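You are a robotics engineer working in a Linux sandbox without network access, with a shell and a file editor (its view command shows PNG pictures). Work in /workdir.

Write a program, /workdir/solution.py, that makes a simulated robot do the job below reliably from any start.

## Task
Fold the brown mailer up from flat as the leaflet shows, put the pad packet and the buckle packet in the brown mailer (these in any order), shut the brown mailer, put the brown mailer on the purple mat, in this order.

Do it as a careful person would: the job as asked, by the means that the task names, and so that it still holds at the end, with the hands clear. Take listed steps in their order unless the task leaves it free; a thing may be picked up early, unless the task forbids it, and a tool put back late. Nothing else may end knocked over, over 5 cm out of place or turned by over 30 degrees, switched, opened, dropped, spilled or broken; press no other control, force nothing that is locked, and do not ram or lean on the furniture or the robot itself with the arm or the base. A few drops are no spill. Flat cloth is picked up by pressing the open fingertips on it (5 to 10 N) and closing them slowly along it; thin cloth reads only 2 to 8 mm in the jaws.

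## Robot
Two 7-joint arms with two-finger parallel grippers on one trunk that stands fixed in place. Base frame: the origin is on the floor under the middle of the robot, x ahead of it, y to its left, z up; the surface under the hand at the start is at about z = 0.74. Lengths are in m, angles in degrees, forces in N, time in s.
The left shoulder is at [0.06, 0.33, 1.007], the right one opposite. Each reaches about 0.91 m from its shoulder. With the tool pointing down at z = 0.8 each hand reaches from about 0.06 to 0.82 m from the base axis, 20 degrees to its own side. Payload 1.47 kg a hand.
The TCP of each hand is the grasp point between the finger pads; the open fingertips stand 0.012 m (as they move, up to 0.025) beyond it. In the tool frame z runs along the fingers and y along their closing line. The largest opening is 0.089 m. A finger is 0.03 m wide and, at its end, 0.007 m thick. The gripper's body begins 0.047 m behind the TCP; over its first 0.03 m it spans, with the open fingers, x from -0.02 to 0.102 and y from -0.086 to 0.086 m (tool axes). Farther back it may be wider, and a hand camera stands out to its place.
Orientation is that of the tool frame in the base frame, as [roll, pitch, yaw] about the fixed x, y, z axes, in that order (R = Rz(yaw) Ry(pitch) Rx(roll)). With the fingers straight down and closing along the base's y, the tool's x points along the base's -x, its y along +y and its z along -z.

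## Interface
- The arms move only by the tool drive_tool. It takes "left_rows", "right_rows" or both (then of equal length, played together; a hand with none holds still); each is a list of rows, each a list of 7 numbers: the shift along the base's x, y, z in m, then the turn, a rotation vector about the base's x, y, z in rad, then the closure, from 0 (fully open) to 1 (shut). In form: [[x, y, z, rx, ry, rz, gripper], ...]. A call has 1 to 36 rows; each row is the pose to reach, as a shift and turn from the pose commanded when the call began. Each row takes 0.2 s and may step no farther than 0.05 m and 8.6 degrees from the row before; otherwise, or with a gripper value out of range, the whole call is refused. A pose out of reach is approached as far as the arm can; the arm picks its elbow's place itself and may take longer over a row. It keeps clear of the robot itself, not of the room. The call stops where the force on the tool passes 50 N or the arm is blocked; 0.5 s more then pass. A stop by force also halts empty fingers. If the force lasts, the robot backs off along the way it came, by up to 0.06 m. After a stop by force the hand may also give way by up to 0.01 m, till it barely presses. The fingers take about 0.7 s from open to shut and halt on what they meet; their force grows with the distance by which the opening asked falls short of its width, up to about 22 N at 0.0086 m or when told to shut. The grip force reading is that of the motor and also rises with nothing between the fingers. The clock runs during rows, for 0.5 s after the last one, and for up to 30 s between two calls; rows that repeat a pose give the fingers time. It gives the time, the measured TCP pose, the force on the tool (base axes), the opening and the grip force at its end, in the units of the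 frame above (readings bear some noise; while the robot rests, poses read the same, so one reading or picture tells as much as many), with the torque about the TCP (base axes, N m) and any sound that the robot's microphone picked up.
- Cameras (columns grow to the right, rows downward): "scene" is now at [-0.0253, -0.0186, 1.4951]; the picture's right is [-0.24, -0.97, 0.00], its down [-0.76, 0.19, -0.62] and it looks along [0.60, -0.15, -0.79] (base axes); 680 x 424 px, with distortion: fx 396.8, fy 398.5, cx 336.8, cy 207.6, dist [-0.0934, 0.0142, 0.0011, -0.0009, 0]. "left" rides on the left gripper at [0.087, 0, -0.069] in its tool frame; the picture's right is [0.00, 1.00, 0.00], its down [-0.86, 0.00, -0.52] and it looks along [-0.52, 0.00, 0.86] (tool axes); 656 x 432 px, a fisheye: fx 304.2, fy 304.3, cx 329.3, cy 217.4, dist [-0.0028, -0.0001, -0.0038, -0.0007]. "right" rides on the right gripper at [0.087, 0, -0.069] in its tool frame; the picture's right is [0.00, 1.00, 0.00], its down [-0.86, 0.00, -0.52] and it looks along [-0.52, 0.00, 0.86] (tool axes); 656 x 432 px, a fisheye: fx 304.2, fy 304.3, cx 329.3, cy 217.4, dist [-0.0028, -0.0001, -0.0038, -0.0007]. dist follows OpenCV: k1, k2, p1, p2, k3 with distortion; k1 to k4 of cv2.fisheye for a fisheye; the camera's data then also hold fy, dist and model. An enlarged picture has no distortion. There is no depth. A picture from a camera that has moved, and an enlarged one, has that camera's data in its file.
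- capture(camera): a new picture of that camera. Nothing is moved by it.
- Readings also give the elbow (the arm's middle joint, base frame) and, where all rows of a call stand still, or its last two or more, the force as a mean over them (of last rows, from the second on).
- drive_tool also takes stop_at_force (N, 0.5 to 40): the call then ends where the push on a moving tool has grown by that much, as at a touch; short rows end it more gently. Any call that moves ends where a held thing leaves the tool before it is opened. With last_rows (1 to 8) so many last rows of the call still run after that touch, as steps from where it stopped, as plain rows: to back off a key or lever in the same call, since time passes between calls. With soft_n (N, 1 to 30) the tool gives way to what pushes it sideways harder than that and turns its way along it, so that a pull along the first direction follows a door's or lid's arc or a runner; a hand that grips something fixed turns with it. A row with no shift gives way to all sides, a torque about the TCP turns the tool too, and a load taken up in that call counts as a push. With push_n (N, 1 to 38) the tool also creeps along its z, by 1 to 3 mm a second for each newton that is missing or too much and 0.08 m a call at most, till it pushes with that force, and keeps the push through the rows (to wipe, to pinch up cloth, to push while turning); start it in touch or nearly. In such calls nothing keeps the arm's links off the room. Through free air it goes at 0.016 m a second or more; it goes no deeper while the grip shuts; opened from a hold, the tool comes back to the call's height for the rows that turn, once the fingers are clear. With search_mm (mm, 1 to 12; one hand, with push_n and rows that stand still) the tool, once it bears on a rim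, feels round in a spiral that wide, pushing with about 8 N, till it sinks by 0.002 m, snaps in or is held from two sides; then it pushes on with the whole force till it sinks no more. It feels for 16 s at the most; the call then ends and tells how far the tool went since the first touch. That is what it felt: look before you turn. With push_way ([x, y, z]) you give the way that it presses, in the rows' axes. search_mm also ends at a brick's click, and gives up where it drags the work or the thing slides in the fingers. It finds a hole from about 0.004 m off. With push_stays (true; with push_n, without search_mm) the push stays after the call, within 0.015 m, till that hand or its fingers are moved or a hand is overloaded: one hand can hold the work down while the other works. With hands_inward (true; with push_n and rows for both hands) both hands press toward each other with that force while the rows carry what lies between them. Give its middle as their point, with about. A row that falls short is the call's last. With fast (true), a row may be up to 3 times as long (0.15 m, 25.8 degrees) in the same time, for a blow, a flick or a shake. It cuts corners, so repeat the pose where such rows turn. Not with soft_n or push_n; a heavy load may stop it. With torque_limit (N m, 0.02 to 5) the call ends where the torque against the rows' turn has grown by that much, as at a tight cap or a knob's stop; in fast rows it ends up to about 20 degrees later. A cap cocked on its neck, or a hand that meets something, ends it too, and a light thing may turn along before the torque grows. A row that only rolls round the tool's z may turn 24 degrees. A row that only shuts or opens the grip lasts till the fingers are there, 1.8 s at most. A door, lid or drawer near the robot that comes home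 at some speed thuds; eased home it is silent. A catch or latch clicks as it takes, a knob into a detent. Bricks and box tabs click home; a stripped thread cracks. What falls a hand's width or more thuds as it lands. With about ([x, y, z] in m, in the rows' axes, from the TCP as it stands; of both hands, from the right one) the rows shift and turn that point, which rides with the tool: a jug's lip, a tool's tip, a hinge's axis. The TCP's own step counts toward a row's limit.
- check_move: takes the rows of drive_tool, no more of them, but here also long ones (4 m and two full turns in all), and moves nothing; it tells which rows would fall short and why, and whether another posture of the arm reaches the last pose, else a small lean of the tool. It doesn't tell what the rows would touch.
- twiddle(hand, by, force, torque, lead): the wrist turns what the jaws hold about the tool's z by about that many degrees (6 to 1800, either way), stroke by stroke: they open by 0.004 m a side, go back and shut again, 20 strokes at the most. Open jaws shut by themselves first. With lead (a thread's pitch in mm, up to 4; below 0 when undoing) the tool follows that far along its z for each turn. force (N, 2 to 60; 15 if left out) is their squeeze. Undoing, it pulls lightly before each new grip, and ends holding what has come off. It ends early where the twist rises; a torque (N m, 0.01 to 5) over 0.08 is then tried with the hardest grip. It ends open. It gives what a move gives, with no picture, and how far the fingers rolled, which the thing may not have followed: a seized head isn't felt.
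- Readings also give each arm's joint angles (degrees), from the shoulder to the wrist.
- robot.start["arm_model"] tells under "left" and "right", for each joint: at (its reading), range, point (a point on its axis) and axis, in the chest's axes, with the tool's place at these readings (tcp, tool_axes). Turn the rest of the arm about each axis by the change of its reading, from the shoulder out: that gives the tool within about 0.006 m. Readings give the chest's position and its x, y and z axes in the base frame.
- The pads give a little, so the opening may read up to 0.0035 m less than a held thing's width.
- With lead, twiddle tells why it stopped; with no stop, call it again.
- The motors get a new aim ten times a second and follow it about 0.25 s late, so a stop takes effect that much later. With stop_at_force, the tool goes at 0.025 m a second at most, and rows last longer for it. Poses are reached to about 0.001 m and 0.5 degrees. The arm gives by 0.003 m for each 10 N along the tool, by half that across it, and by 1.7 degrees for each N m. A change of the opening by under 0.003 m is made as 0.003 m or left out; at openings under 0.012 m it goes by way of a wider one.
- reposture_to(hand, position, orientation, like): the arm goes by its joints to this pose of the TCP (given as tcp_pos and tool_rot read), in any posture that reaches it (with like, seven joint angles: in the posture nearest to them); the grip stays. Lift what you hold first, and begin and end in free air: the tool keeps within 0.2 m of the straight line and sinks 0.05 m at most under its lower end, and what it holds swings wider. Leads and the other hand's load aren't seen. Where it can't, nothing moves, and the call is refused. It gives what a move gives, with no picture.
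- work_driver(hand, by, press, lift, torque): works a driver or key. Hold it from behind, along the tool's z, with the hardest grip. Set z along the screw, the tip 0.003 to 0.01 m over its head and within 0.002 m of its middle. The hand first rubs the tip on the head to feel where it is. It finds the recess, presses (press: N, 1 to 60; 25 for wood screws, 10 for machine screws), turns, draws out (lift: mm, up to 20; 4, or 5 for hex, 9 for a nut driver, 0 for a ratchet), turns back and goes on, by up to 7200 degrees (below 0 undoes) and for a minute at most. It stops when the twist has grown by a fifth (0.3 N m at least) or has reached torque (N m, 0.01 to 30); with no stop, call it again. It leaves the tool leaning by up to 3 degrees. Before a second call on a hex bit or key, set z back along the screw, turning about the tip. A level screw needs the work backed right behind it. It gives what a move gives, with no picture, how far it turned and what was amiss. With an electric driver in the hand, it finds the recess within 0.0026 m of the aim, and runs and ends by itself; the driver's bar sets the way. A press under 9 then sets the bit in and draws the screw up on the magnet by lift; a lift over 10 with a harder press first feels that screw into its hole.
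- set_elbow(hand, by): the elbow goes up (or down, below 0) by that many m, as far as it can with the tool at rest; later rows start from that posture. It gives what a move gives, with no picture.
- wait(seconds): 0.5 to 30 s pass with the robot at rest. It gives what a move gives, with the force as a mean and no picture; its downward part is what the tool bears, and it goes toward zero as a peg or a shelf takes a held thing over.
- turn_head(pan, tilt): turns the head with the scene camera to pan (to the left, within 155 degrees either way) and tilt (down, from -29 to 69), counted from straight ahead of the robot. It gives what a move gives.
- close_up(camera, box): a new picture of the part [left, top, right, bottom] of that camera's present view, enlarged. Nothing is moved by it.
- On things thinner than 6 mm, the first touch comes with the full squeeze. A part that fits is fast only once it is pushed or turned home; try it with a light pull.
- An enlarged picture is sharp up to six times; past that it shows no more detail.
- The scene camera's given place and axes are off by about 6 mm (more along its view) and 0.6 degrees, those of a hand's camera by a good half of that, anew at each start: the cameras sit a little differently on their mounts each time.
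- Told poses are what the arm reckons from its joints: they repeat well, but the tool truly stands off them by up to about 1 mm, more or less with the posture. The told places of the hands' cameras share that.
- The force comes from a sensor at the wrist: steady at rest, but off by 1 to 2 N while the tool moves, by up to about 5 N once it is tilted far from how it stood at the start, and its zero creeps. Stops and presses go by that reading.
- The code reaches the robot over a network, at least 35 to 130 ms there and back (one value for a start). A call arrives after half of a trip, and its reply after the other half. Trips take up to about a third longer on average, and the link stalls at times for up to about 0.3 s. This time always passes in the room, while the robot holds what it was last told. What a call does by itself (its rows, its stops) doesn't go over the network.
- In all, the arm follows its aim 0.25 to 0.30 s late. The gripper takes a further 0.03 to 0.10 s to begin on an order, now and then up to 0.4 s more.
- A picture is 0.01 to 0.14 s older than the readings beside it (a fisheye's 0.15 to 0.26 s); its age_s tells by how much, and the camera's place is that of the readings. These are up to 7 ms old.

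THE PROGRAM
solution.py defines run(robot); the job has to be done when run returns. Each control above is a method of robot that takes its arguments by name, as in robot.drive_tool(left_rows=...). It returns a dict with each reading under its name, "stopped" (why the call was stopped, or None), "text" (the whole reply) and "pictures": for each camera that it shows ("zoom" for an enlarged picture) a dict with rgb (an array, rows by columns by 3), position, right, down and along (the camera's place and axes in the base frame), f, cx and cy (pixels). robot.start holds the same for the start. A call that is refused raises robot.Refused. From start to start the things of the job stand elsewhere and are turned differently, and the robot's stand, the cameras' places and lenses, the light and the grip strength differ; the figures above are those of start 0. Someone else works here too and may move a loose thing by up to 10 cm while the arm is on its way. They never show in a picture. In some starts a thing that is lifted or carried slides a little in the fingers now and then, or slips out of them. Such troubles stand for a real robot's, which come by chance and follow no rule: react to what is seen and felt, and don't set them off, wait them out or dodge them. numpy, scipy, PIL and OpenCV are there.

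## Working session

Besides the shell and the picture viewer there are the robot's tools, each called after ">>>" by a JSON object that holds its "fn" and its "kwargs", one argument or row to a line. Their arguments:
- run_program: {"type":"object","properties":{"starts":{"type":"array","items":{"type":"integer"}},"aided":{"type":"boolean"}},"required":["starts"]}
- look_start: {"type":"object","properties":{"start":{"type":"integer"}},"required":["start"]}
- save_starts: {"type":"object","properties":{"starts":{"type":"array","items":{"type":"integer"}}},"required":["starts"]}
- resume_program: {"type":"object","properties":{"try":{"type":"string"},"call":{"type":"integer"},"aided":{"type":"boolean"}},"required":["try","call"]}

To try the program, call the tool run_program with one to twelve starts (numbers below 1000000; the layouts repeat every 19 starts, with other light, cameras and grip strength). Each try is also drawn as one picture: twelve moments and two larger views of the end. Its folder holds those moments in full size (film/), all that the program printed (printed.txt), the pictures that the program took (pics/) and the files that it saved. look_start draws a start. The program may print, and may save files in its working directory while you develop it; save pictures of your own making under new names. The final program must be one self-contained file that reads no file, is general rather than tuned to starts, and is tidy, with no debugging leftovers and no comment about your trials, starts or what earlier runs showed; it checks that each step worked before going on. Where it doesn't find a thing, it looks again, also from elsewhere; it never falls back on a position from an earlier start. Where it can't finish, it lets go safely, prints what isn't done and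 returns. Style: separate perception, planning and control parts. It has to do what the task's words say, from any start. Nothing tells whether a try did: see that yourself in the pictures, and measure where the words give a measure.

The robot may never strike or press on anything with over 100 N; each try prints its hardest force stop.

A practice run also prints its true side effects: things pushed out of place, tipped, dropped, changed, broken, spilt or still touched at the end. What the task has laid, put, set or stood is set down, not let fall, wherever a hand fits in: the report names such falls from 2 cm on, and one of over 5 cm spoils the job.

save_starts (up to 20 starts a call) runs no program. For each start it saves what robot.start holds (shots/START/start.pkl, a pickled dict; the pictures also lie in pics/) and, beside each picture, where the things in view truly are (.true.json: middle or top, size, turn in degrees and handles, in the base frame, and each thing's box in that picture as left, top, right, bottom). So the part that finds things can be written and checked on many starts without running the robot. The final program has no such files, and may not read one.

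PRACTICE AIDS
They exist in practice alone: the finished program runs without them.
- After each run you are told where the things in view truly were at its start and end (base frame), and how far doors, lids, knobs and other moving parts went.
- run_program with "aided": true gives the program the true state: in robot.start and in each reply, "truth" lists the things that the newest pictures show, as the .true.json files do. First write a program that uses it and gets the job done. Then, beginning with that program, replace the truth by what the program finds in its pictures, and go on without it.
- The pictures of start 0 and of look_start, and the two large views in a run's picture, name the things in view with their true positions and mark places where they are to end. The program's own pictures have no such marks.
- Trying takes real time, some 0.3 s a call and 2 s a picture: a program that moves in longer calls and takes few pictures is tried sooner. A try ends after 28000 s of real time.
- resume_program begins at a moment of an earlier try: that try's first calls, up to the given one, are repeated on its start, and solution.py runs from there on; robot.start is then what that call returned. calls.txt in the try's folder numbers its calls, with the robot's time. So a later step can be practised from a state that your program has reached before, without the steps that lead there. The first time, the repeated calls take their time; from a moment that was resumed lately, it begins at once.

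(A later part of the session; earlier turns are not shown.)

View /workdir/runs/045_start10/film.png

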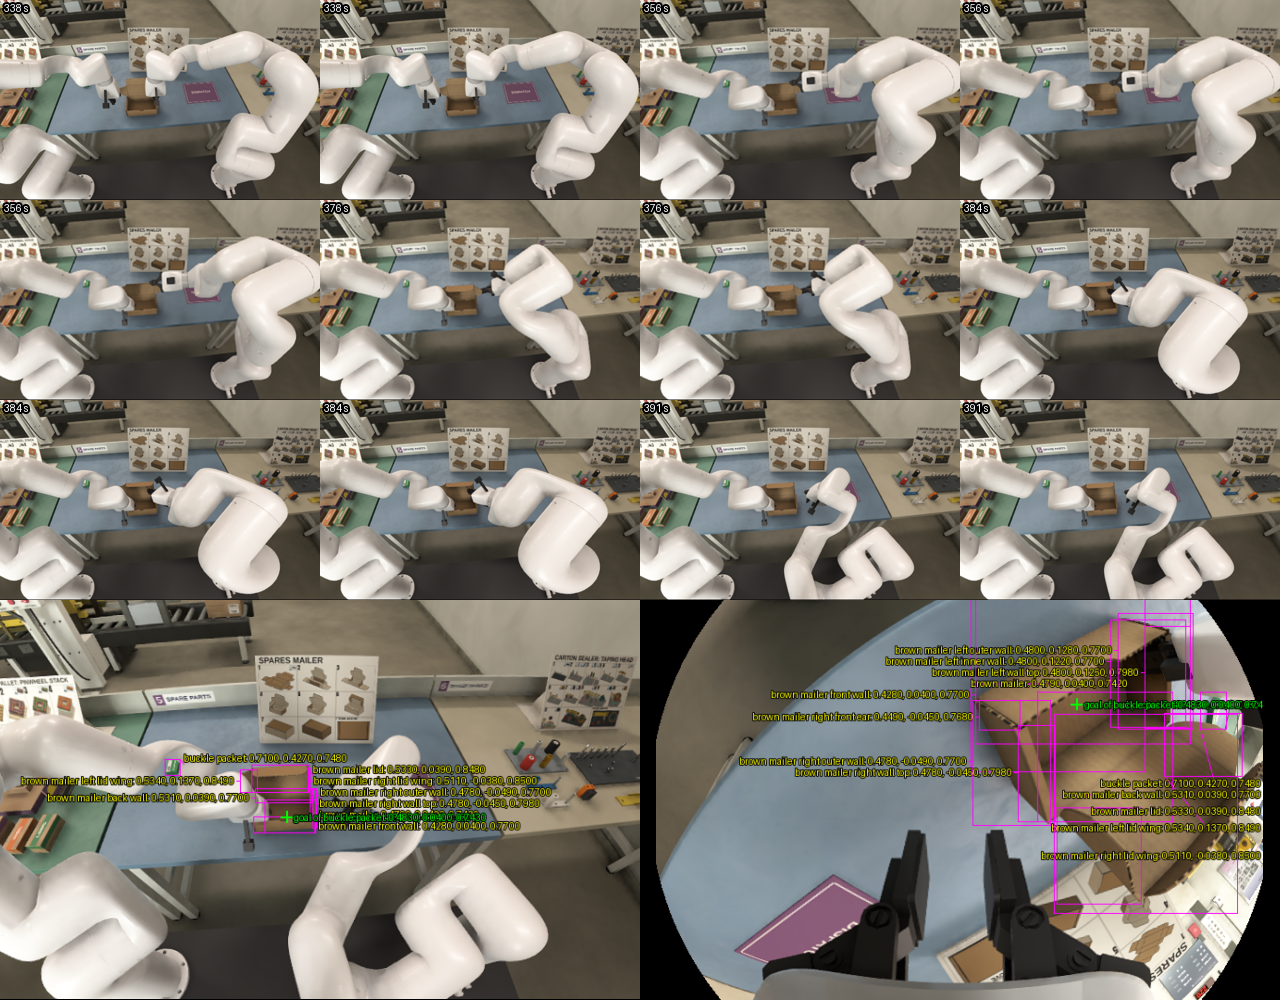

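```bash
cd /workdir; ls; wc -l dev/*.py
```

```text
__pycache__
dev
dump.py
geo.py
last.sh
log.sh
ortho.py
pics
runs
shots
solution.py
start0
tile.py
   55 dev/col.py
   23 dev/e1.py
   21 dev/e2.py
   26 dev/e3.py
   16 dev/e4.py
    8 dev/e5.py
  200 dev/lib.py
   21 dev/model.py
   13 dev/over.py
    4 dev/r.py
  179 dev/st.py
  566 total
```

```bash
cd /workdir; cat dev/lib.py; cat dev/mk; cat dev/r.py
```

```text
import json, time
import numpy as np
from scipy.spatial.transform import Rotation as Rot
np.set_printoptions(precision=1, suppress=True, linewidth=200)
TABLE=0.74
_print=print
def print(*a):
    with open('log.txt','a') as f: _print(*a,file=f)
def rz(a): return Rot.from_euler('z',a,degrees=True).as_matrix()
def rot(axis,a):
    axis=np.asarray(axis,float); return Rot.from_rotvec(axis/np.linalg.norm(axis)*np.radians(a)).as_matrix()
def cosd(a): return np.cos(np.radians(a))
def sind(a): return np.sin(np.radians(a))
def aim(cam,toward=0,lean=0):
    """tool down, camera at azimuth cam, body leaning toward azimuth"""
    return rot([-sind(toward),cosd(toward),0],lean)@rz(cam)@np.diag([1.,-1,-1])
def tip_len(gap):
    y=gap/2-9.0
    return 59.1+61+np.sqrt(55.0**2-y*y)-150.0
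class Pose:
    """tip point (mm, work frame), rotation, gap mm"""
    def __init__(s,p,R,gap): s.p=np.array(p,float); s.R=np.array(R); s.gap=float(gap)
    def but(s,p=None,R=None,gap=None,d=(0,0,0),x=None,y=None,z=None):
        q=np.array(s.p if p is None else p,float)+d
        for i,v in enumerate((x,y,z)):
            if v is not None: q[i]=v
        return Pose(q,s.R if R is None else R,s.gap if gap is None else gap)
def mix(a,b,t):
    w=Rot.from_matrix(b.R@a.R.T).as_rotvec()
    return Pose(a.p+(b.p-a.p)*t,Rot.from_rotvec(w*t).as_matrix()@a.R,a.gap+(b.gap-a.gap)*t)
def ang(a,b): return np.degrees(Rot.from_matrix(b@a.T).magnitude())
H=('left','right')
def v3(v): return ','.join('%.1f'%a for a in v)
SHORT={'front wall':'F','back wall':'B','lid':'lid','tuck flap':'tuck','left front ear':'LFe','left back ear':'LBe','right front ear':'RFe','right back ear':'RBe','left outer wall':'Lo','left wall top':'Lt','left inner wall':'Li','right outer wall':'Ro','right wall top':'Rt','right inner wall':'Ri','left lid wing':'Lw','right lid wing':'Rw'}
class Bot:
    def __init__(s,robot):
        s.r=robot; s.last=robot.start; s.n=0
        s.o=np.array([0,0,TABLE]); s.W=np.eye(3); s.cmd={}; s.things={}; s.seen={}
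        s.note(robot.start); s.loose={h for h in H if np.linalg.norm(s.force(h))>2.5}
        for h in H: s.sync(h,s.last[h+'_finger_gap']*1000)
    def note(s,r):
        for t in r.get('truth') or []: s.things[t['name']]=t
    def call(s,name,**k):
        r=getattr(s.r,name)(**k); s.n+=1; s.note(r)
        if 'left_tcp_pos' in r: s.last=r
        s.reply=r
        return r
    def frame(s,x,y,yaw): s.o=np.array([x,y,TABLE]); s.W=rz(yaw)
    def true_frame(s):
        T={t['name']:t for t in getattr(s,'reply',s.last)['truth']}
        c=np.array(T['brown mailer']['centre'][:2]);y=np.radians(T['brown mailer']['yaw'])
        piv={'front wall':(0,-51.5),'back wall':(0,51.5),'left outer wall':(-88.2,0),'right outer wall':(88.2,0)}
        flat={'lid':(0,108.3),'tuck flap':(0,208.1),'left wall top':(-145.3,0),'right wall top':(145.3,0),'left inner wall':(-152,0),'right inner wall':(152,0),'left lid wing':(-77,156.7),'right lid wing':(77,156.7)}
        A=[(0,0)];B=[c]
        for n,t in T.items():
            k=n[13:]
            if k in piv: A.append(piv[k]);B.append(t['pivot'][:2])
            if k in flat and t['pivot'][2]<0.7445: A.append(flat[k]);B.append(t['pivot'][:2])
        A=np.array(A)/1000;B=np.array(B);a=A-A.mean(0);b=B-B.mean(0)
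        w=0.0033
        y=np.arctan2((a[:,0]*b[:,1]-a[:,1]*b[:,0]).sum()+w*np.sin(y),(a*b).sum()+w*np.cos(y))
        c=B.mean(0)-rz(np.degrees(y))[:2,:2]@A.mean(0)
        s.frame(c[0],c[1],np.degrees(y)); print('frame %.4f %.4f %.2f'%(c[0],c[1],np.degrees(y)))
    def meas_tcp(s,h): return np.array(s.last[h+'_tcp_pos']),Rot.from_euler('xyz',s.last[h+'_tool_rot'],degrees=True).as_matrix()
    def sync(s,h,gap=None):
        p,R=s.meas_tcp(h); s.cmd[h]=(p,R,s.cmd[h][2] if gap is None else gap)
    def to_tcp(s,q):
        R=s.W@q.R; return s.o+s.W@q.p/1000-R[:,2]*tip_len(q.gap)/1000,R,q.gap
    def from_tcp(s,p,R,g): return Pose(s.W.T@((p-s.o)*1000+R[:,2]*tip_len(g)),s.W.T@R,g)
    def at(s,h): return s.from_tcp(*s.cmd[h])
    def meas(s,h): return s.from_tcp(*s.meas_tcp(h),s.last[h+'_finger_gap']*1000)
    def force(s,h): return s.W.T@np.array(s.last[h+'_ft_force'])
    def rows(s,h,poses):
        p0,R0,_=s.cmd[h]; out=[]
        for q in poses:
            p,R,g=s.to_tcp(q)
            out.append([*map(float,p-p0),*map(float,Rot.from_matrix(R@R0.T).as_rotvec()),float(np.clip(1-g/88.9,0,1))])
        return out
    def dense(s,paths,step,turn):
        n=max(len(v) for v in paths.values()); out={h:[] for h in paths}; cur={h:s.at(h) for h in paths}
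        for i in range(n):
            tg={h:v[min(i,len(v)-1)] for h,v in paths.items()}
            k=max(max(np.linalg.norm(tg[h].p-cur[h].p)/step,ang(cur[h].R,tg[h].R)/turn,abs(tg[h].gap-cur[h].gap)/25) for h in paths)
            k=max(1,int(np.ceil(k-1e-6)))
            for h in paths: out[h]+=[mix(cur[h],tg[h],(j+1)/k) for j in range(k)]
            cur=tg
        return out
    def go(s,step=35,turn=8,opts={},holding=False,**paths):
        paths={h:(v if isinstance(v,list) else [v]) for h,v in paths.items()}
        D=s.dense(paths,step,turn); n=len(next(iter(D.values()))); i=0
        while i<n:
            j=i+1
            while j<min(n,i+36) and all(ang(s.at(h).R,D[h][j].R)<170 for h in D): j+=1
            r=s.call('drive_tool',**{h+'_rows':s.rows(h,D[h][i:j]) for h in D},**opts)
            snd=[l[:120] for l in r['text'].split('\n') if not l.startswith(('left_','right_','chest','head','truth','time','right j','left j','stop'))]
            if snd: print('   #%d'%s.n,snd)
            if r['stopped'] and 'left the tool' in r['stopped'] and not holding:
                import re
                k=int(re.search(r'row (\d+)',r['stopped']).group(1)) if 'row ' in r['stopped'] else j-i
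                print('   #%d (left the tool, row %d)'%(s.n,k))
                for h in D: s.sync(h,D[h][i+k-1].gap)
                i+=k-1
                continue
            if r['stopped']:
                if 'stop_at_force' not in opts: print('   #%d STOPPED'%s.n,r['stopped'])
                for h in D:
                    if 'row\'s line' in r['text']:
                        pts=[s.at(h)]+D[h][i:j]; m=s.meas_tcp(h)[0]
                        c=[mix(a,b,t) for a,b in zip(pts,pts[1:]) for t in np.linspace(0,1,41)]
                        s.cmd[h]=min((s.to_tcp(q) for q in c),key=lambda q:np.linalg.norm(q[0]-m))
                    else: s.sync(h,D[h][j-1].gap)
                return False
            for h in D: s.cmd[h]=s.to_tcp(D[h][j-1])
            with open('cal.jsonl','a') as f:
                for h in H: f.write(json.dumps([s.n,h,s.cmd[h][0].tolist(),s.cmd[h][1].tolist()]+[s.last[h+k] for k in ('_tcp_pos','_tool_rot','_ft_force','_torque','_joint angles')])+'\n')
            for h in D:
                e=np.linalg.norm(s.meas_tcp(h)[0]-s.cmd[h][0])*1000
                if h in s.loose:
                    if np.linalg.norm(s.force(h))<2.5: s.sync(h); s.loose.remove(h)
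                elif e>5+np.linalg.norm(s.force(h))*.8 or ang(s.meas_tcp(h)[1],s.cmd[h][1])>4:
                    print('   #%d LAG'%s.n,h,e,ang(s.meas_tcp(h)[1],s.cmd[h][1]),[l for l in r['text'].split('\n') if not l.startswith(('left_','right_','chest','head','truth'))][:3],s.last[h+'_joint angles']); raise RuntimeError('lag')
            i=j
        return True
    def touch(s,h,d,f=3,step=2):
        return not s.go(step=step,opts={'stop_at_force':f},**{h:s.at(h).but(d=d)})
    def jump(s,h,q,like=None):
        p,R,g=s.to_tcp(q)
        k={} if like is None else {'like':list(like)}
        s.call('reposture_to',hand=h,position=list(map(float,p)),orientation=list(map(float,Rot.from_matrix(R).as_euler('xyz',degrees=True))),**k); s.sync(h)
    def state(s,tag=''):
        T={t['name']:t for t in getattr(s,'reply',s.last).get('truth') or []}
        for k,kids,hx,e in (('back wall',('lid','left back ear','right back ear'),51.5,Y),('front wall',('left front ear','right front ear'),51.5,-Y),('right outer wall',('right wall top',),88.2,X),('left outer wall',('left wall top',),88.2,-X)):
            for c in kids:
                if 'brown mailer '+k not in T and 'brown mailer '+c in T and 'brown mailer' in T:
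                    p=s.W.T@(np.array(T['brown mailer '+c]['pivot'])-T['brown mailer']['centre'])*1000
                    T['brown mailer '+k]=s.things['brown mailer '+k]={'now':np.degrees(np.arctan2(p[2],p@e-hx))}
        o=' '.join('%s=%.0f'%(v,T['brown mailer '+k]['now']) for k,v in SHORT.items() if 'brown mailer '+k in T and abs(T['brown mailer '+k]['now']-s.seen.get(k,0))>0.8)
        s.seen.update({k:T['brown mailer '+k]['now'] for k in SHORT if 'brown mailer '+k in T and abs(T['brown mailer '+k]['now']-s.seen.get(k,0))>0.8})
        if 'brown mailer' in T:
            m=T['brown mailer']; o+=' | box %s yaw %.0f tilt %.0f'%(v3(s.W.T@(np.array(m['centre'])-s.o)*1000),m['yaw'],m['tilt'])
        print('#%d %s: %s'%(s.n,tag,o))
    def show(s,h,tag='',J=False):
        m=s.meas(h); print('#%d %s %s cmd %s meas %s g %.1f F %s'%(s.n,tag,h[0],v3(s.at(h).p),v3(m.p),m.gap,v3(s.force(h))),'J '+','.join('%.0f'%a for a in s.last[h+'_joint angles']) if J else '')
    def snap(s,c=(0,20,30),half=210):
        pic=getattr(s,'scene',None) or s.r.start.get('pictures',{}).get('scene') or s.call('capture',camera='scene')['pictures']['scene']
        s.scene=pic
        d=s.o+s.W@np.array(c)/1000-pic['position']; z=d@pic['along']
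        u=pic['f']*(d@pic['right'])/z+pic['cx']; v=pic['f']*(d@pic['down'])/z+pic['cy']; w=pic['f']*half/1000/z
        r=s.call('close_up',camera='scene',box=[int(u-w),int(v-w*.62),int(u+w),int(v+w*.62)])
        import pickle; pickle.dump(dict(pic=r['pictures']['zoom'],o=s.o,W=s.W,seen=s.seen,hands=[(q.p,q.R,q.gap) for q in map(s.meas,H)]),open('snap%03d.pkl'%s.n,'wb'))
        return r
def span(a,c,cam):
    """pad tip edges at points a and c; camera toward azimuth cam"""
    a=np.array(a,float);c=np.array(c,float);y=c-a;g=np.linalg.norm(y);y/=g
    x=np.array([cosd(cam),sind(cam),0.]);x-=y*(x@y);x/=np.linalg.norm(x);z=np.cross(x,y)
    if z[2]>0: y=-y;z=-z
    return Pose((a+c)/2,np.stack([x,y,z],1),g)

X,Y,Z=np.eye(3)
def support(R,n,gap=0):
    m=R.T@n
    return 12*abs(m[0])+(6+gap/2)*abs(m[1])+3*np.hypot(m[0],m[2])-3*m[2]
def against(hinge,e0,n0,R,r,a):
    e=e0*cosd(a)+n0*sind(a); n=n0*cosd(a)-e0*sind(a)
    return Pose(np.array(hinge)+r*e-n*(1.5+support(R,n)),R,0)
def hold(b,h,q,force):
    q=q.but(d=(0,0,support(q.R,-Z,q.gap)))
    b.go(**{h:[q.but(d=(0,0,25)),q.but(d=(0,0,6)),q.but(d=(0,0,1)),q.but(d=(0,0,-3))]})
    for k in range(3):
        F=b.force(h); dz=np.clip((force-F[2])/2.2,-3,5)
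        lat=F[:2]*(1+dz/max(F[2]/2.2,2))/2.0
        if abs(dz)<1 and np.hypot(*F[:2])<2: break
        b.go(**{h:[b.at(h).but(d=(*lat,-dz))]*2})
    b.show(h,'hold',1)
def unhold(b,h,up=30):
    m=b.meas(h); b.go(**{h:[b.at(h).but(p=m.p),b.at(h).but(p=m.p+Z*4),b.at(h).but(p=m.p+Z*up)]})
SIDE={'left':-1,'right':1}
def wrap(a): return (a+180)%360-180
def split(R):
    up=-R[:,2]; toward=np.degrees(np.arctan2(up[1],up[0])); lean=np.degrees(np.arccos(np.clip(up[2],-1,1)))
    x=rot([-sind(toward),cosd(toward),0],-lean)@R[:,0]
    return np.degrees(np.arctan2(x[1],x[0])),lean*np.array([cosd(toward),sind(toward)])
def route(b,h,poses):
    def radial(q):
        d=q.p-b.W.T@(np.array([.06,-.33*SIDE[h],1])-b.o)*1000; return np.degrees(np.arctan2(d[1],d[0]))
    cur=b.at(h); cam,lean=split(cur.R); ref=radial(cur)-SIDE[h]*b.last[h+'_joint angles'][6]; cam=ref+wrap(cam-ref); out=[]
    for q in poses:
        c,l=split(q.R); c=radial(q)+wrap(c-radial(q)); n=int(abs(c-cam)/60)+1
        for t in np.linspace(0,1,n+1)[1:]:
            v=lean+(l-lean)*t; out.append(mix(cur,q,t).but(R=aim(cam+(c-cam)*t,np.degrees(np.arctan2(v[1],v[0])),np.hypot(*v))))
        cur,cam,lean=q,c,l
    return out
def fly(b,**paths):
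    b.go(step=45,turn=18,opts={'fast':True},**{h:route(b,h,v if isinstance(v,list) else [v]) for h,v in paths.items()})
def guard(f):
    def g(robot):
        try: f(robot)
        except Exception:
            import traceback; print(' | '.join(l.strip()[:150] for l in traceback.format_exc().split('\n')[3:] if l.strip().startswith('File') or not l.startswith(' ')))
    return g
#!/bin/bash
cd /workdir/dev; (cat lib.py "$@"; echo "run=guard(run)") > ../solution.py; python3 -m py_compile ../solution.py
def run(robot):
    b=Bot(robot); b.true_frame(); b.state()
    wing(b,1); b.snap((0,20,100))
    fly(b,right=wall_grip(1,30).but(d=(70,-50,70))); grip_wall(b,1); ungrip(b,-1); b.go(left=b.at('left').but(x=-170)); wing(b,-1); b.snap((0,20,100)); ungrip(b,1); b.true_frame(); shut(b)
```

```bash
cd /workdir; cat dev/st.py
```

```text
def pad(p,R,gap,facing):
    """pose whose pad facing that way has its tip edge at p"""
    y=R[:,1]*np.sign(R[:,1]@facing); return Pose(np.array(p,float)+y*gap/2,R,gap)
def arc(h,e0,r,a,off=1.5,n0=Z):
    return np.array(h,float)+r*(e0*cosd(a)+n0*sind(a))-off*(n0*cosd(a)-e0*sind(a))
class Flap:
    """free edge of a panel: hinge point h, outward way e0, length L, edge direction u (toward the camera side)"""
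    def __init__(s,h,e0,L,u,gap=60,lean=7,follow=0): s.follow=follow; s.h,s.e0,s.L,s.u,s.gap,s.lean=np.array(h,float),e0,L,np.array(u,float),gap,lean
    def R(s,a,k=0):
        x=rot(np.cross(s.e0,Z),a)@s.u; z=-Z*cosd(s.lean-k*a)-s.e0*sind(s.lean-k*a); z=z-x*(x@z); z/=np.linalg.norm(z)
        return np.stack([x,np.cross(z,x),z],1)
    def tip(s,r,a,dz=0): return pad(arc(s.h,s.e0,r,a)+Z*dz,s.R(a),s.gap,-s.e0)
    def edge(s,r,a,dz=0): return pad(arc(s.h,s.e0,r,a)+Z*dz,s.R(a,s.follow),s.gap,-s.e0)
    def carry(s,a,d,it): return pad(arc(s.h,s.e0,s.L,a)+s.R(a)[:,2]*d-s.e0*it,s.R(a),s.gap,-s.e0)
def crack(b,hand,f,push,pre,up,ramp=0):
    S,L=f.edge,f.L; it=push*.9
    b.go(**{hand:[S(L+5,0,50),S(L+5,0,8)]})
    b.go(**{hand:[S(L+5,0,2),S(L+5,0,-1.5),S(L+5,0,-1.5),S(L,0,-1.5),S(L-it,0,-1.5),S(L-it,0,-1.5)]},step=8); b.show(hand,'edge',1)
    d=np.clip((push+1-b.force(hand)@f.e0)/1.5,-2,4); it+=d
    b.go(**{hand:[S(L-it,0,-1.5)]*2+[S(L-it,pre*t) for t in (.15,.3,.45,.6,.8,1,1,1,1,1,1,.7,.5,.3)]+[S(L-it/2,pre*.15),S(L+3,pre*.1),S(L+3,0,-1.5)]}); b.state('pre')
    a0=0; path=[S(L,0,-1.5)]+[S(L-it,0,-1.5)]*2
    for a1 in np.linspace(0,up,5)[1:]:
        path+=[S(L-it-ramp*t/4,a0+(a1-a0)*t) for t in (.25,.5,.75,1)]; it+=ramp/4
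        b.go(**{hand:path}); path=[]; a0=a1
        N=b.force(hand)@(f.e0*cosd(a1)+Z*sind(a1)); b.state('a %.0f it %.1f N %.1f'%(a1,it,N))
        if N<1: return False
        it+=np.clip((push-N)/2,-1.5,2.5)
    b.go(**{hand:[S(L-it*k,up*j) for k,j in ((1,1),(1,1),(.9,.8),(.8,.6),(.6,.45),(.3,.3),(0,.25))]+[S(L+5,up*.2)]},step=10); b.state('cracked')
    return True
def front(b):
    fly(b,right=Pose((140,-60,140),aim(0),60),left=Pose((-50,25,120),aim(-23,157,52),30))
    hold(b,'left',Pose((12,24,3),aim(-23,157,52),30),30); b.true_frame()
    assert crack(b,'right',Flap((29,-51.5,1.5),-Y,57,X),10,12,40); b.true_frame()
    f=Flap((64,-51.5,1.5),-Y,57,X); S=f.tip
    b.go(right=[S(62,2)]+[f.carry(a,6+a/30,6*cosd(a)) for a in range(8,90,8)]); b.show('right'); b.state()
    b.go(right=[S(47,a) for a in range(100,165,8)]); b.show('right'); b.state()
    b.call('wait',seconds=4); b.show('right'); b.show('left'); b.state()
    b.go(right=[S(47,a) for a in (145,125,105,85,75)]+[S(47,75,40)]); b.state('rel')
    unhold(b,'left',20)
def drag(b,x,y,yaw):
    for k in range(8):
        b.true_frame(); cur=np.degrees(np.arctan2(b.W[1,0],b.W[0,0]))
        d=np.array([x,y])-b.o[:2]; da=yaw-cur
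        if np.hypot(*d)<.005 and abs(da)<2: break
        L=Pose((-160,0,3),aim(-70),0); R=Pose((160,0,3),aim(-110),0)
        b.go(left=[L.but(z=40),L.but(z=6),L.but(z=-1)],right=[R.but(z=40),R.but(z=6),R.but(z=-1)])
        b.frame(*(b.o[:2]+1.5*d),cur+1.3*da); b.go(left=L.but(z=-1),right=R.but(z=-1),step=10,turn=4)
        b.go(left=L.but(z=40),right=R.but(z=40))
    b.go(left=L.but(z=120),right=R.but(z=120))
def back(b):
    b.go(left=[b.at('left').but(z=90),Pose((-10,-8,90),aim(-80,180,35),0)])
    hold(b,'left',Pose((-10,-8,3),aim(-80,180,35),0),20); b.true_frame()
    f=Flap((95,51.5,1.5),Y,145.1,(cosd(19.5),-sind(19.5),0))
    b.go(right=b.at('right').but(y=100))
    assert crack(b,'right',f,5.5,15,40,3)
    assert b.things['brown mailer back wall']['now']>2
    b.go(right=[f.carry(4,6,-6)]+[f.carry(a,6+max(0,a-35)/5,3*cosd(a)) for a in range(4,46,4)]); b.show('right'); b.state()
    b.go(right=[f.carry(a,6+max(0,a-35)/5,3*cosd(a)) for a in range(50,96,5)]); b.show('right'); b.state(); b.snap()
    b.go(right=[f.carry(a,18,0) for a in range(85,30,-10)]+[f.carry(35,18,-20),f.carry(35,-50,-20)]); b.state('rel')
    unhold(b,'left',20)
    b.go(left=[b.at('left').but(z=90),Pose((-170,0,90),aim(0,180,40),70)])
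    hold(b,'left',Pose((-170,0,3),aim(0,180,40),70),25); b.true_frame()
def back2(b,a0=36,end=175):
    def P(a,r,x,R=aim(0,0,15)): return against((x,51.5,1.5),Y,Z,R,r,a)
    b.go(right=[P(a0,190,98),P(a0-6,160,98),P(a0+9,134,98)]+[P(a,132,98) for a in range(a0+19,126,10)]); b.show('right',J=1); b.state()
    R=aim(0,90,12); x=10
    b.go(right=[P(126,110,50,R),P(128,50,x,R)],step=20); b.show('right',J=1); b.state()
    b.go(right=[P(a,48,x,R) for a in list(range(136,end,6))+[end]]); b.show('right'); b.state()
    b.call('wait',seconds=4); b.show('right'); b.state(); b.snap()
    b.go(right=[P(128,50,x,R),P(126,110,50,R)]+[P(a,132,98) for a in (120,110,100,90,80)]+[P(76,180,110)]); b.state('rel'); b.snap()
MIRROR=np.diag([-1.,1,1])
def mirror(q,s): return q if s>0 else Pose(MIRROR@q.p,MIRROR@q.R@np.diag([1.,-1,1]),q.gap)
def ear_pose(t,a,r=None,z=20):
    R=aim(-108,np.interp(a,(0,90),(5,-38)),np.interp(a,(0,90),(46,40))) if t>0 else aim(-100,np.interp(a,(0,90),(-35,-15)),35)
    if r is None: r=np.interp(a,(0,80,120,170),(38,30,28,36))
    return against((84.9,51.5*t,z),X,-t*Y,R,r,a)
def ears(b,s,end=168):
    hand=H[s>0]
    def go(qs,**k): b.go(**{hand:[mirror(q,s) for q in qs]},**k)
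    for t in (1,-1):
        q=ear_pose(t,-55).but(x=104,y=113*t)
        fly(b,**{hand:[mirror(v,s) for v in ([q.but(x=175,y=-20,z=110),q.but(x=175,z=60)] if t>0 else [q.but(z=85)])]})
        go([q.but(x=150),q] if t>0 else [q])
        go([ear_pose(t,a) for a in list(range(-35,end-10,18))+[end]]); b.show(hand,J=1); b.state()
        b.call('wait',seconds=3); b.state(); b.snap()
        go([ear_pose(t,a) for a in (140,110,85)]+[ear_pose(t,70),ear_pose(t,65).but(d=(60,-15*(t>0),65))]); b.state('rel')
def side_up(b,s):
    hand=H[s>0]
    f=Flap((88.2*s,-27,1.5),X*s,119.3,-Y)
    fly(b,**{hand:f.edge(125,0,90)})
    assert crack(b,hand,f,4,14,44,4)
    b.go(**{hand:[f.carry(3,6,-6)]+[f.carry(a,6+max(0,a-30)/5,3*cosd(a)) for a in range(4,46,4)]}); b.show(hand); b.state()
    b.go(**{hand:[f.carry(a,6+max(0,a-30)/5,3*cosd(a)) for a in range(50,101,5)]}); b.show(hand,J=1); b.state(); b.snap()
def roll_path(y=-20):
    def outer(x,z,g,l=0): return pad((x,y,z),aim(-90,0,l),g,-X)
    def inner(x,z,g,l=0): return pad((x,y,z),aim(-90,0,l),g,X)
    A=[outer(60,97,40,4),outer(52,88,32),outer(48,76,32),outer(47,64,32),outer(47,52,32)]
    A+=[outer(47,52,14),outer(47,52,0),outer(47,52,0),inner(44,56,0),inner(43,60,0,-2)]
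    B=[inner(43,60,g,-l) for g,l in ((3,2),(8,3),(14,3),(20,4),(26,5),(32,5),(38,6),(44,6),(50,6),(56,6),(62,6),(68,6),(74,5),(78,3))]+[inner(44,54,78),inner(46,48,76,2)]
    C=[inner(46,48,g,2) for g in (69,62,56,51,46)]
    D=[]
    for a,r,xo in ((115,42,90),(125,44,90),(135,46,91),(145,46,92),(153,45,92),(160,43,92),(166,41,92),(171,39,92),(176,37,91)):
        x,z=83-r*sind(a)-1.5,60+r*cosd(a); D.append(inner(x,z,xo-x))
    D+=[Pose((84.9,y,24),aim(-90),g) for g in (8,0,0,0)]
    return A,B,C,D
def nudge_poses():
    def Bk(a): return against((112,51.5,1.5),Y,Z,aim(-90,10,40),120,a)
    def Fr(a): return against((60,-51.5,1.5),-Y,Z,aim(-90,-60,20),45,a)
    return [Bk(60).but(x=165,y=0),Bk(66).but(x=165),Bk(66)],[Bk(a) for a in (76,84,90,94,94,94,86,80)]+[Bk(80).but(x=165),Bk(80).but(x=165,y=0)],[Fr(55).but(z=90),Fr(55)],[Fr(a) for a in (70,80,87,93,93,93,82,70)]+[Fr(70).but(z=90)]
def nudge(b,s):
    hand=H[s>0]
    for P in nudge_poses():
        b.go(**{hand:[mirror(q,s) for q in P[:5]]}); b.show(hand); b.state()
        if P[5:]: b.go(**{hand:[mirror(q,s) for q in P[5:]]}); b.state('rel')
def roll(b,s,again=False):
    hand=H[s>0]
    def go(qs):
        assert b.go(**{hand:[mirror(q,s) for q in qs]}); b.show(hand); b.state()
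    A,B,C,D=roll_path()
    if again:
        P=[span((xi,-20,zi),(xo,-20,zo),-90) for xi,zi,xo,zo in ((125,115,167,83),(118,76,160,42),(108,72,150,39),(98,69,140,37),(88,68,130,38),(77,68,120,40),(66,67,110,42),(56,65,100,44),(48,60,93,46),(46,54,92,46))]
        go(P[:5]); go(P[5:]+C[-1:])
    else: go(A+B+C)
    go(D[:9]); go(D[9:])
def press(b,s):
    hand=H[s>0]; q=b.at(hand)
    b.go(**{hand:[q.but(z=z) for z in (21,18,15,12,12)]}); b.show(hand); b.state('pressed')
    b.go(**{hand:[q.but(z=b.meas(hand).p[2]-6)]})
def let_go(b,s):
    hand=H[s>0]; q=b.at(hand).but(z=b.meas(hand).p[2])
    b.go(**{hand:[q]+[q.but(gap=30)]*3+[q.but(gap=30,z=95),q.but(gap=30,z=110,x=150*s)]}); b.state('away')
def crest(b,s):
    hand=H[s>0]; q=Pose((81*s,-20,75),aim(-90),0)
    b.go(**{hand:[q.but(z=100),q,q.but(z=66)]})
    for z in (61,58,55,52,49):
        assert b.go(**{hand:q.but(z=z)}); b.show(hand); b.state()
    b.call('wait',seconds=3); b.go(**{hand:[q.but(z=60),q.but(z=95)]}); b.state('rel')
def wall_grip(s,gap=0): return Pose((84.9*s,-18,26),aim(-90,-90,22),gap)
def tuck_pose(a,gap=4,cam=0):
    Q=rot(X,a); h=np.array([0,51.5,158.1])
    return Pose(h+Q@np.array([55,0,27.]),Q@aim(cam,0,np.interp(a,(0,110),(60,84))),gap)
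def wing_pose(a,r=38,z=112):
    tw=np.interp(a,(0,140),(15,-42))
    return against((77,51.5,z),X,-Y,aim(tw+175,tw,68),r,a)
def grip_wall(b,s):
    hand=H[s>0]; q=wall_grip(s,30)
    fly(b,**{hand:q.but(d=(0,-30,70))}); assert b.go(**{hand:[q,q.but(gap=14)]+[q.but(gap=0)]*3+[q.but(gap=0,d=(0,0,-3))]}); b.show(hand,'grip',1); b.true_frame()
def ungrip(b,s):
    hand=H[s>0]; q=b.at(hand).but(z=b.meas(hand).p[2])
    b.go(**{hand:[q]+[q.but(gap=30)]*3+[q.but(gap=30,d=(0,-30,70))]})
def tuck(b):
    q=tuck_pose(0,30); fly(b,right=[b.at('right').but(x=190,z=200),q.but(d=(70,0,40))]); b.show('right',J=1)
    assert b.go(right=[q,q.but(gap=12)]+[tuck_pose(0,2)]*3); b.show('right',J=1); b.state(); b.snap((0,20,100))
    for a in (40,80,104,128):
        assert b.go(right=[tuck_pose(v,2) for v in range(a-(32 if a<90 else 16),a+1,8)]); b.show('right',a,1); b.state()
    b.call('wait',seconds=4); b.snap((0,20,100))
    q=tuck_pose(75,24); b.go(right=[tuck_pose(v,2) for v in (115,100,85,75)]+[q,q,q.but(d=(90,0,0))]); b.state('rel')
def wing(b,s,end=165):
    hand=H[s>0]
    def go(qs): assert b.go(**{hand:[mirror(q,s) for q in qs]}); b.show(hand,J=1); b.state()
    q=wing_pose(-15,42)
    fly(b,**{hand:[mirror(v,s) for v in (q.but(x=170,y=20,z=140),q.but(x=165))]})
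    go([q]+[wing_pose(a,42) for a in (0,15,30,45)]); go([wing_pose(a,40) for a in (60,75,90)]); go([wing_pose(a) for a in list(range(105,end-5,15))+[end]])
    b.call('wait',seconds=4); b.snap((0,20,100))
    go([wing_pose(a) for a in (140,115,90,70)]+[wing_pose(70).but(d=(60,-15,20))])
def crest_pose(s): return mirror(pad((86.5,0,60),aim(-90,0,35),20,X),s)
def chain(lam,tau,u,r):
    h=np.array([0,51.5,58.3]); c=arc(h,Z,99.8,lam,0,-Y)
    return arc(h,Z,u,lam,1.5,-Y),arc(c,Z,r,lam+tau,1.5,-Y)
def shut_pose(lam,tau,u=55,r=34,x=-40):
    a,c=chain(lam,tau,u,r); return span(a+X*x,c+X*x,0)
SHUT=[(20,72,84,44),(28,74,76,42),(35,78,68,40),(40,88,62,38),(44,98,58,36),(48,108,56,35),(52,114,55,34),(56,116,55,33),(60,114,55,31),(64,110,55,28),(67,106,55,25)]
def shut(b):
    q=crest_pose(1); b.go(right=[q.but(d=(30,-10,50)),q.but(d=(5,0,12)),q.but(d=(0,0,3)),q,q.but(d=(0,0,-3)),q.but(d=(0,-1,-6))]); b.show('right','hold',1); b.true_frame()
    P=[shut_pose(*k) for k in SHUT]
    E=[shut_pose(*k) for k in ((-6,66,96,44),(0,72,94,44),(7,72,92,44),(14,72,88,44))]
    fly(b,left=[b.at('left').but(x=-170,z=200),E[0].but(x=-130,z=230),E[0].but(z=230)]); b.show('left',J=1)
    for Q in (E,P[:3],P[3:6],P[6:8],P[8:]):
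        assert b.go(left=Q,step=10); b.show('left',J=1); b.state(); b.snap((0,0,70),160)
```

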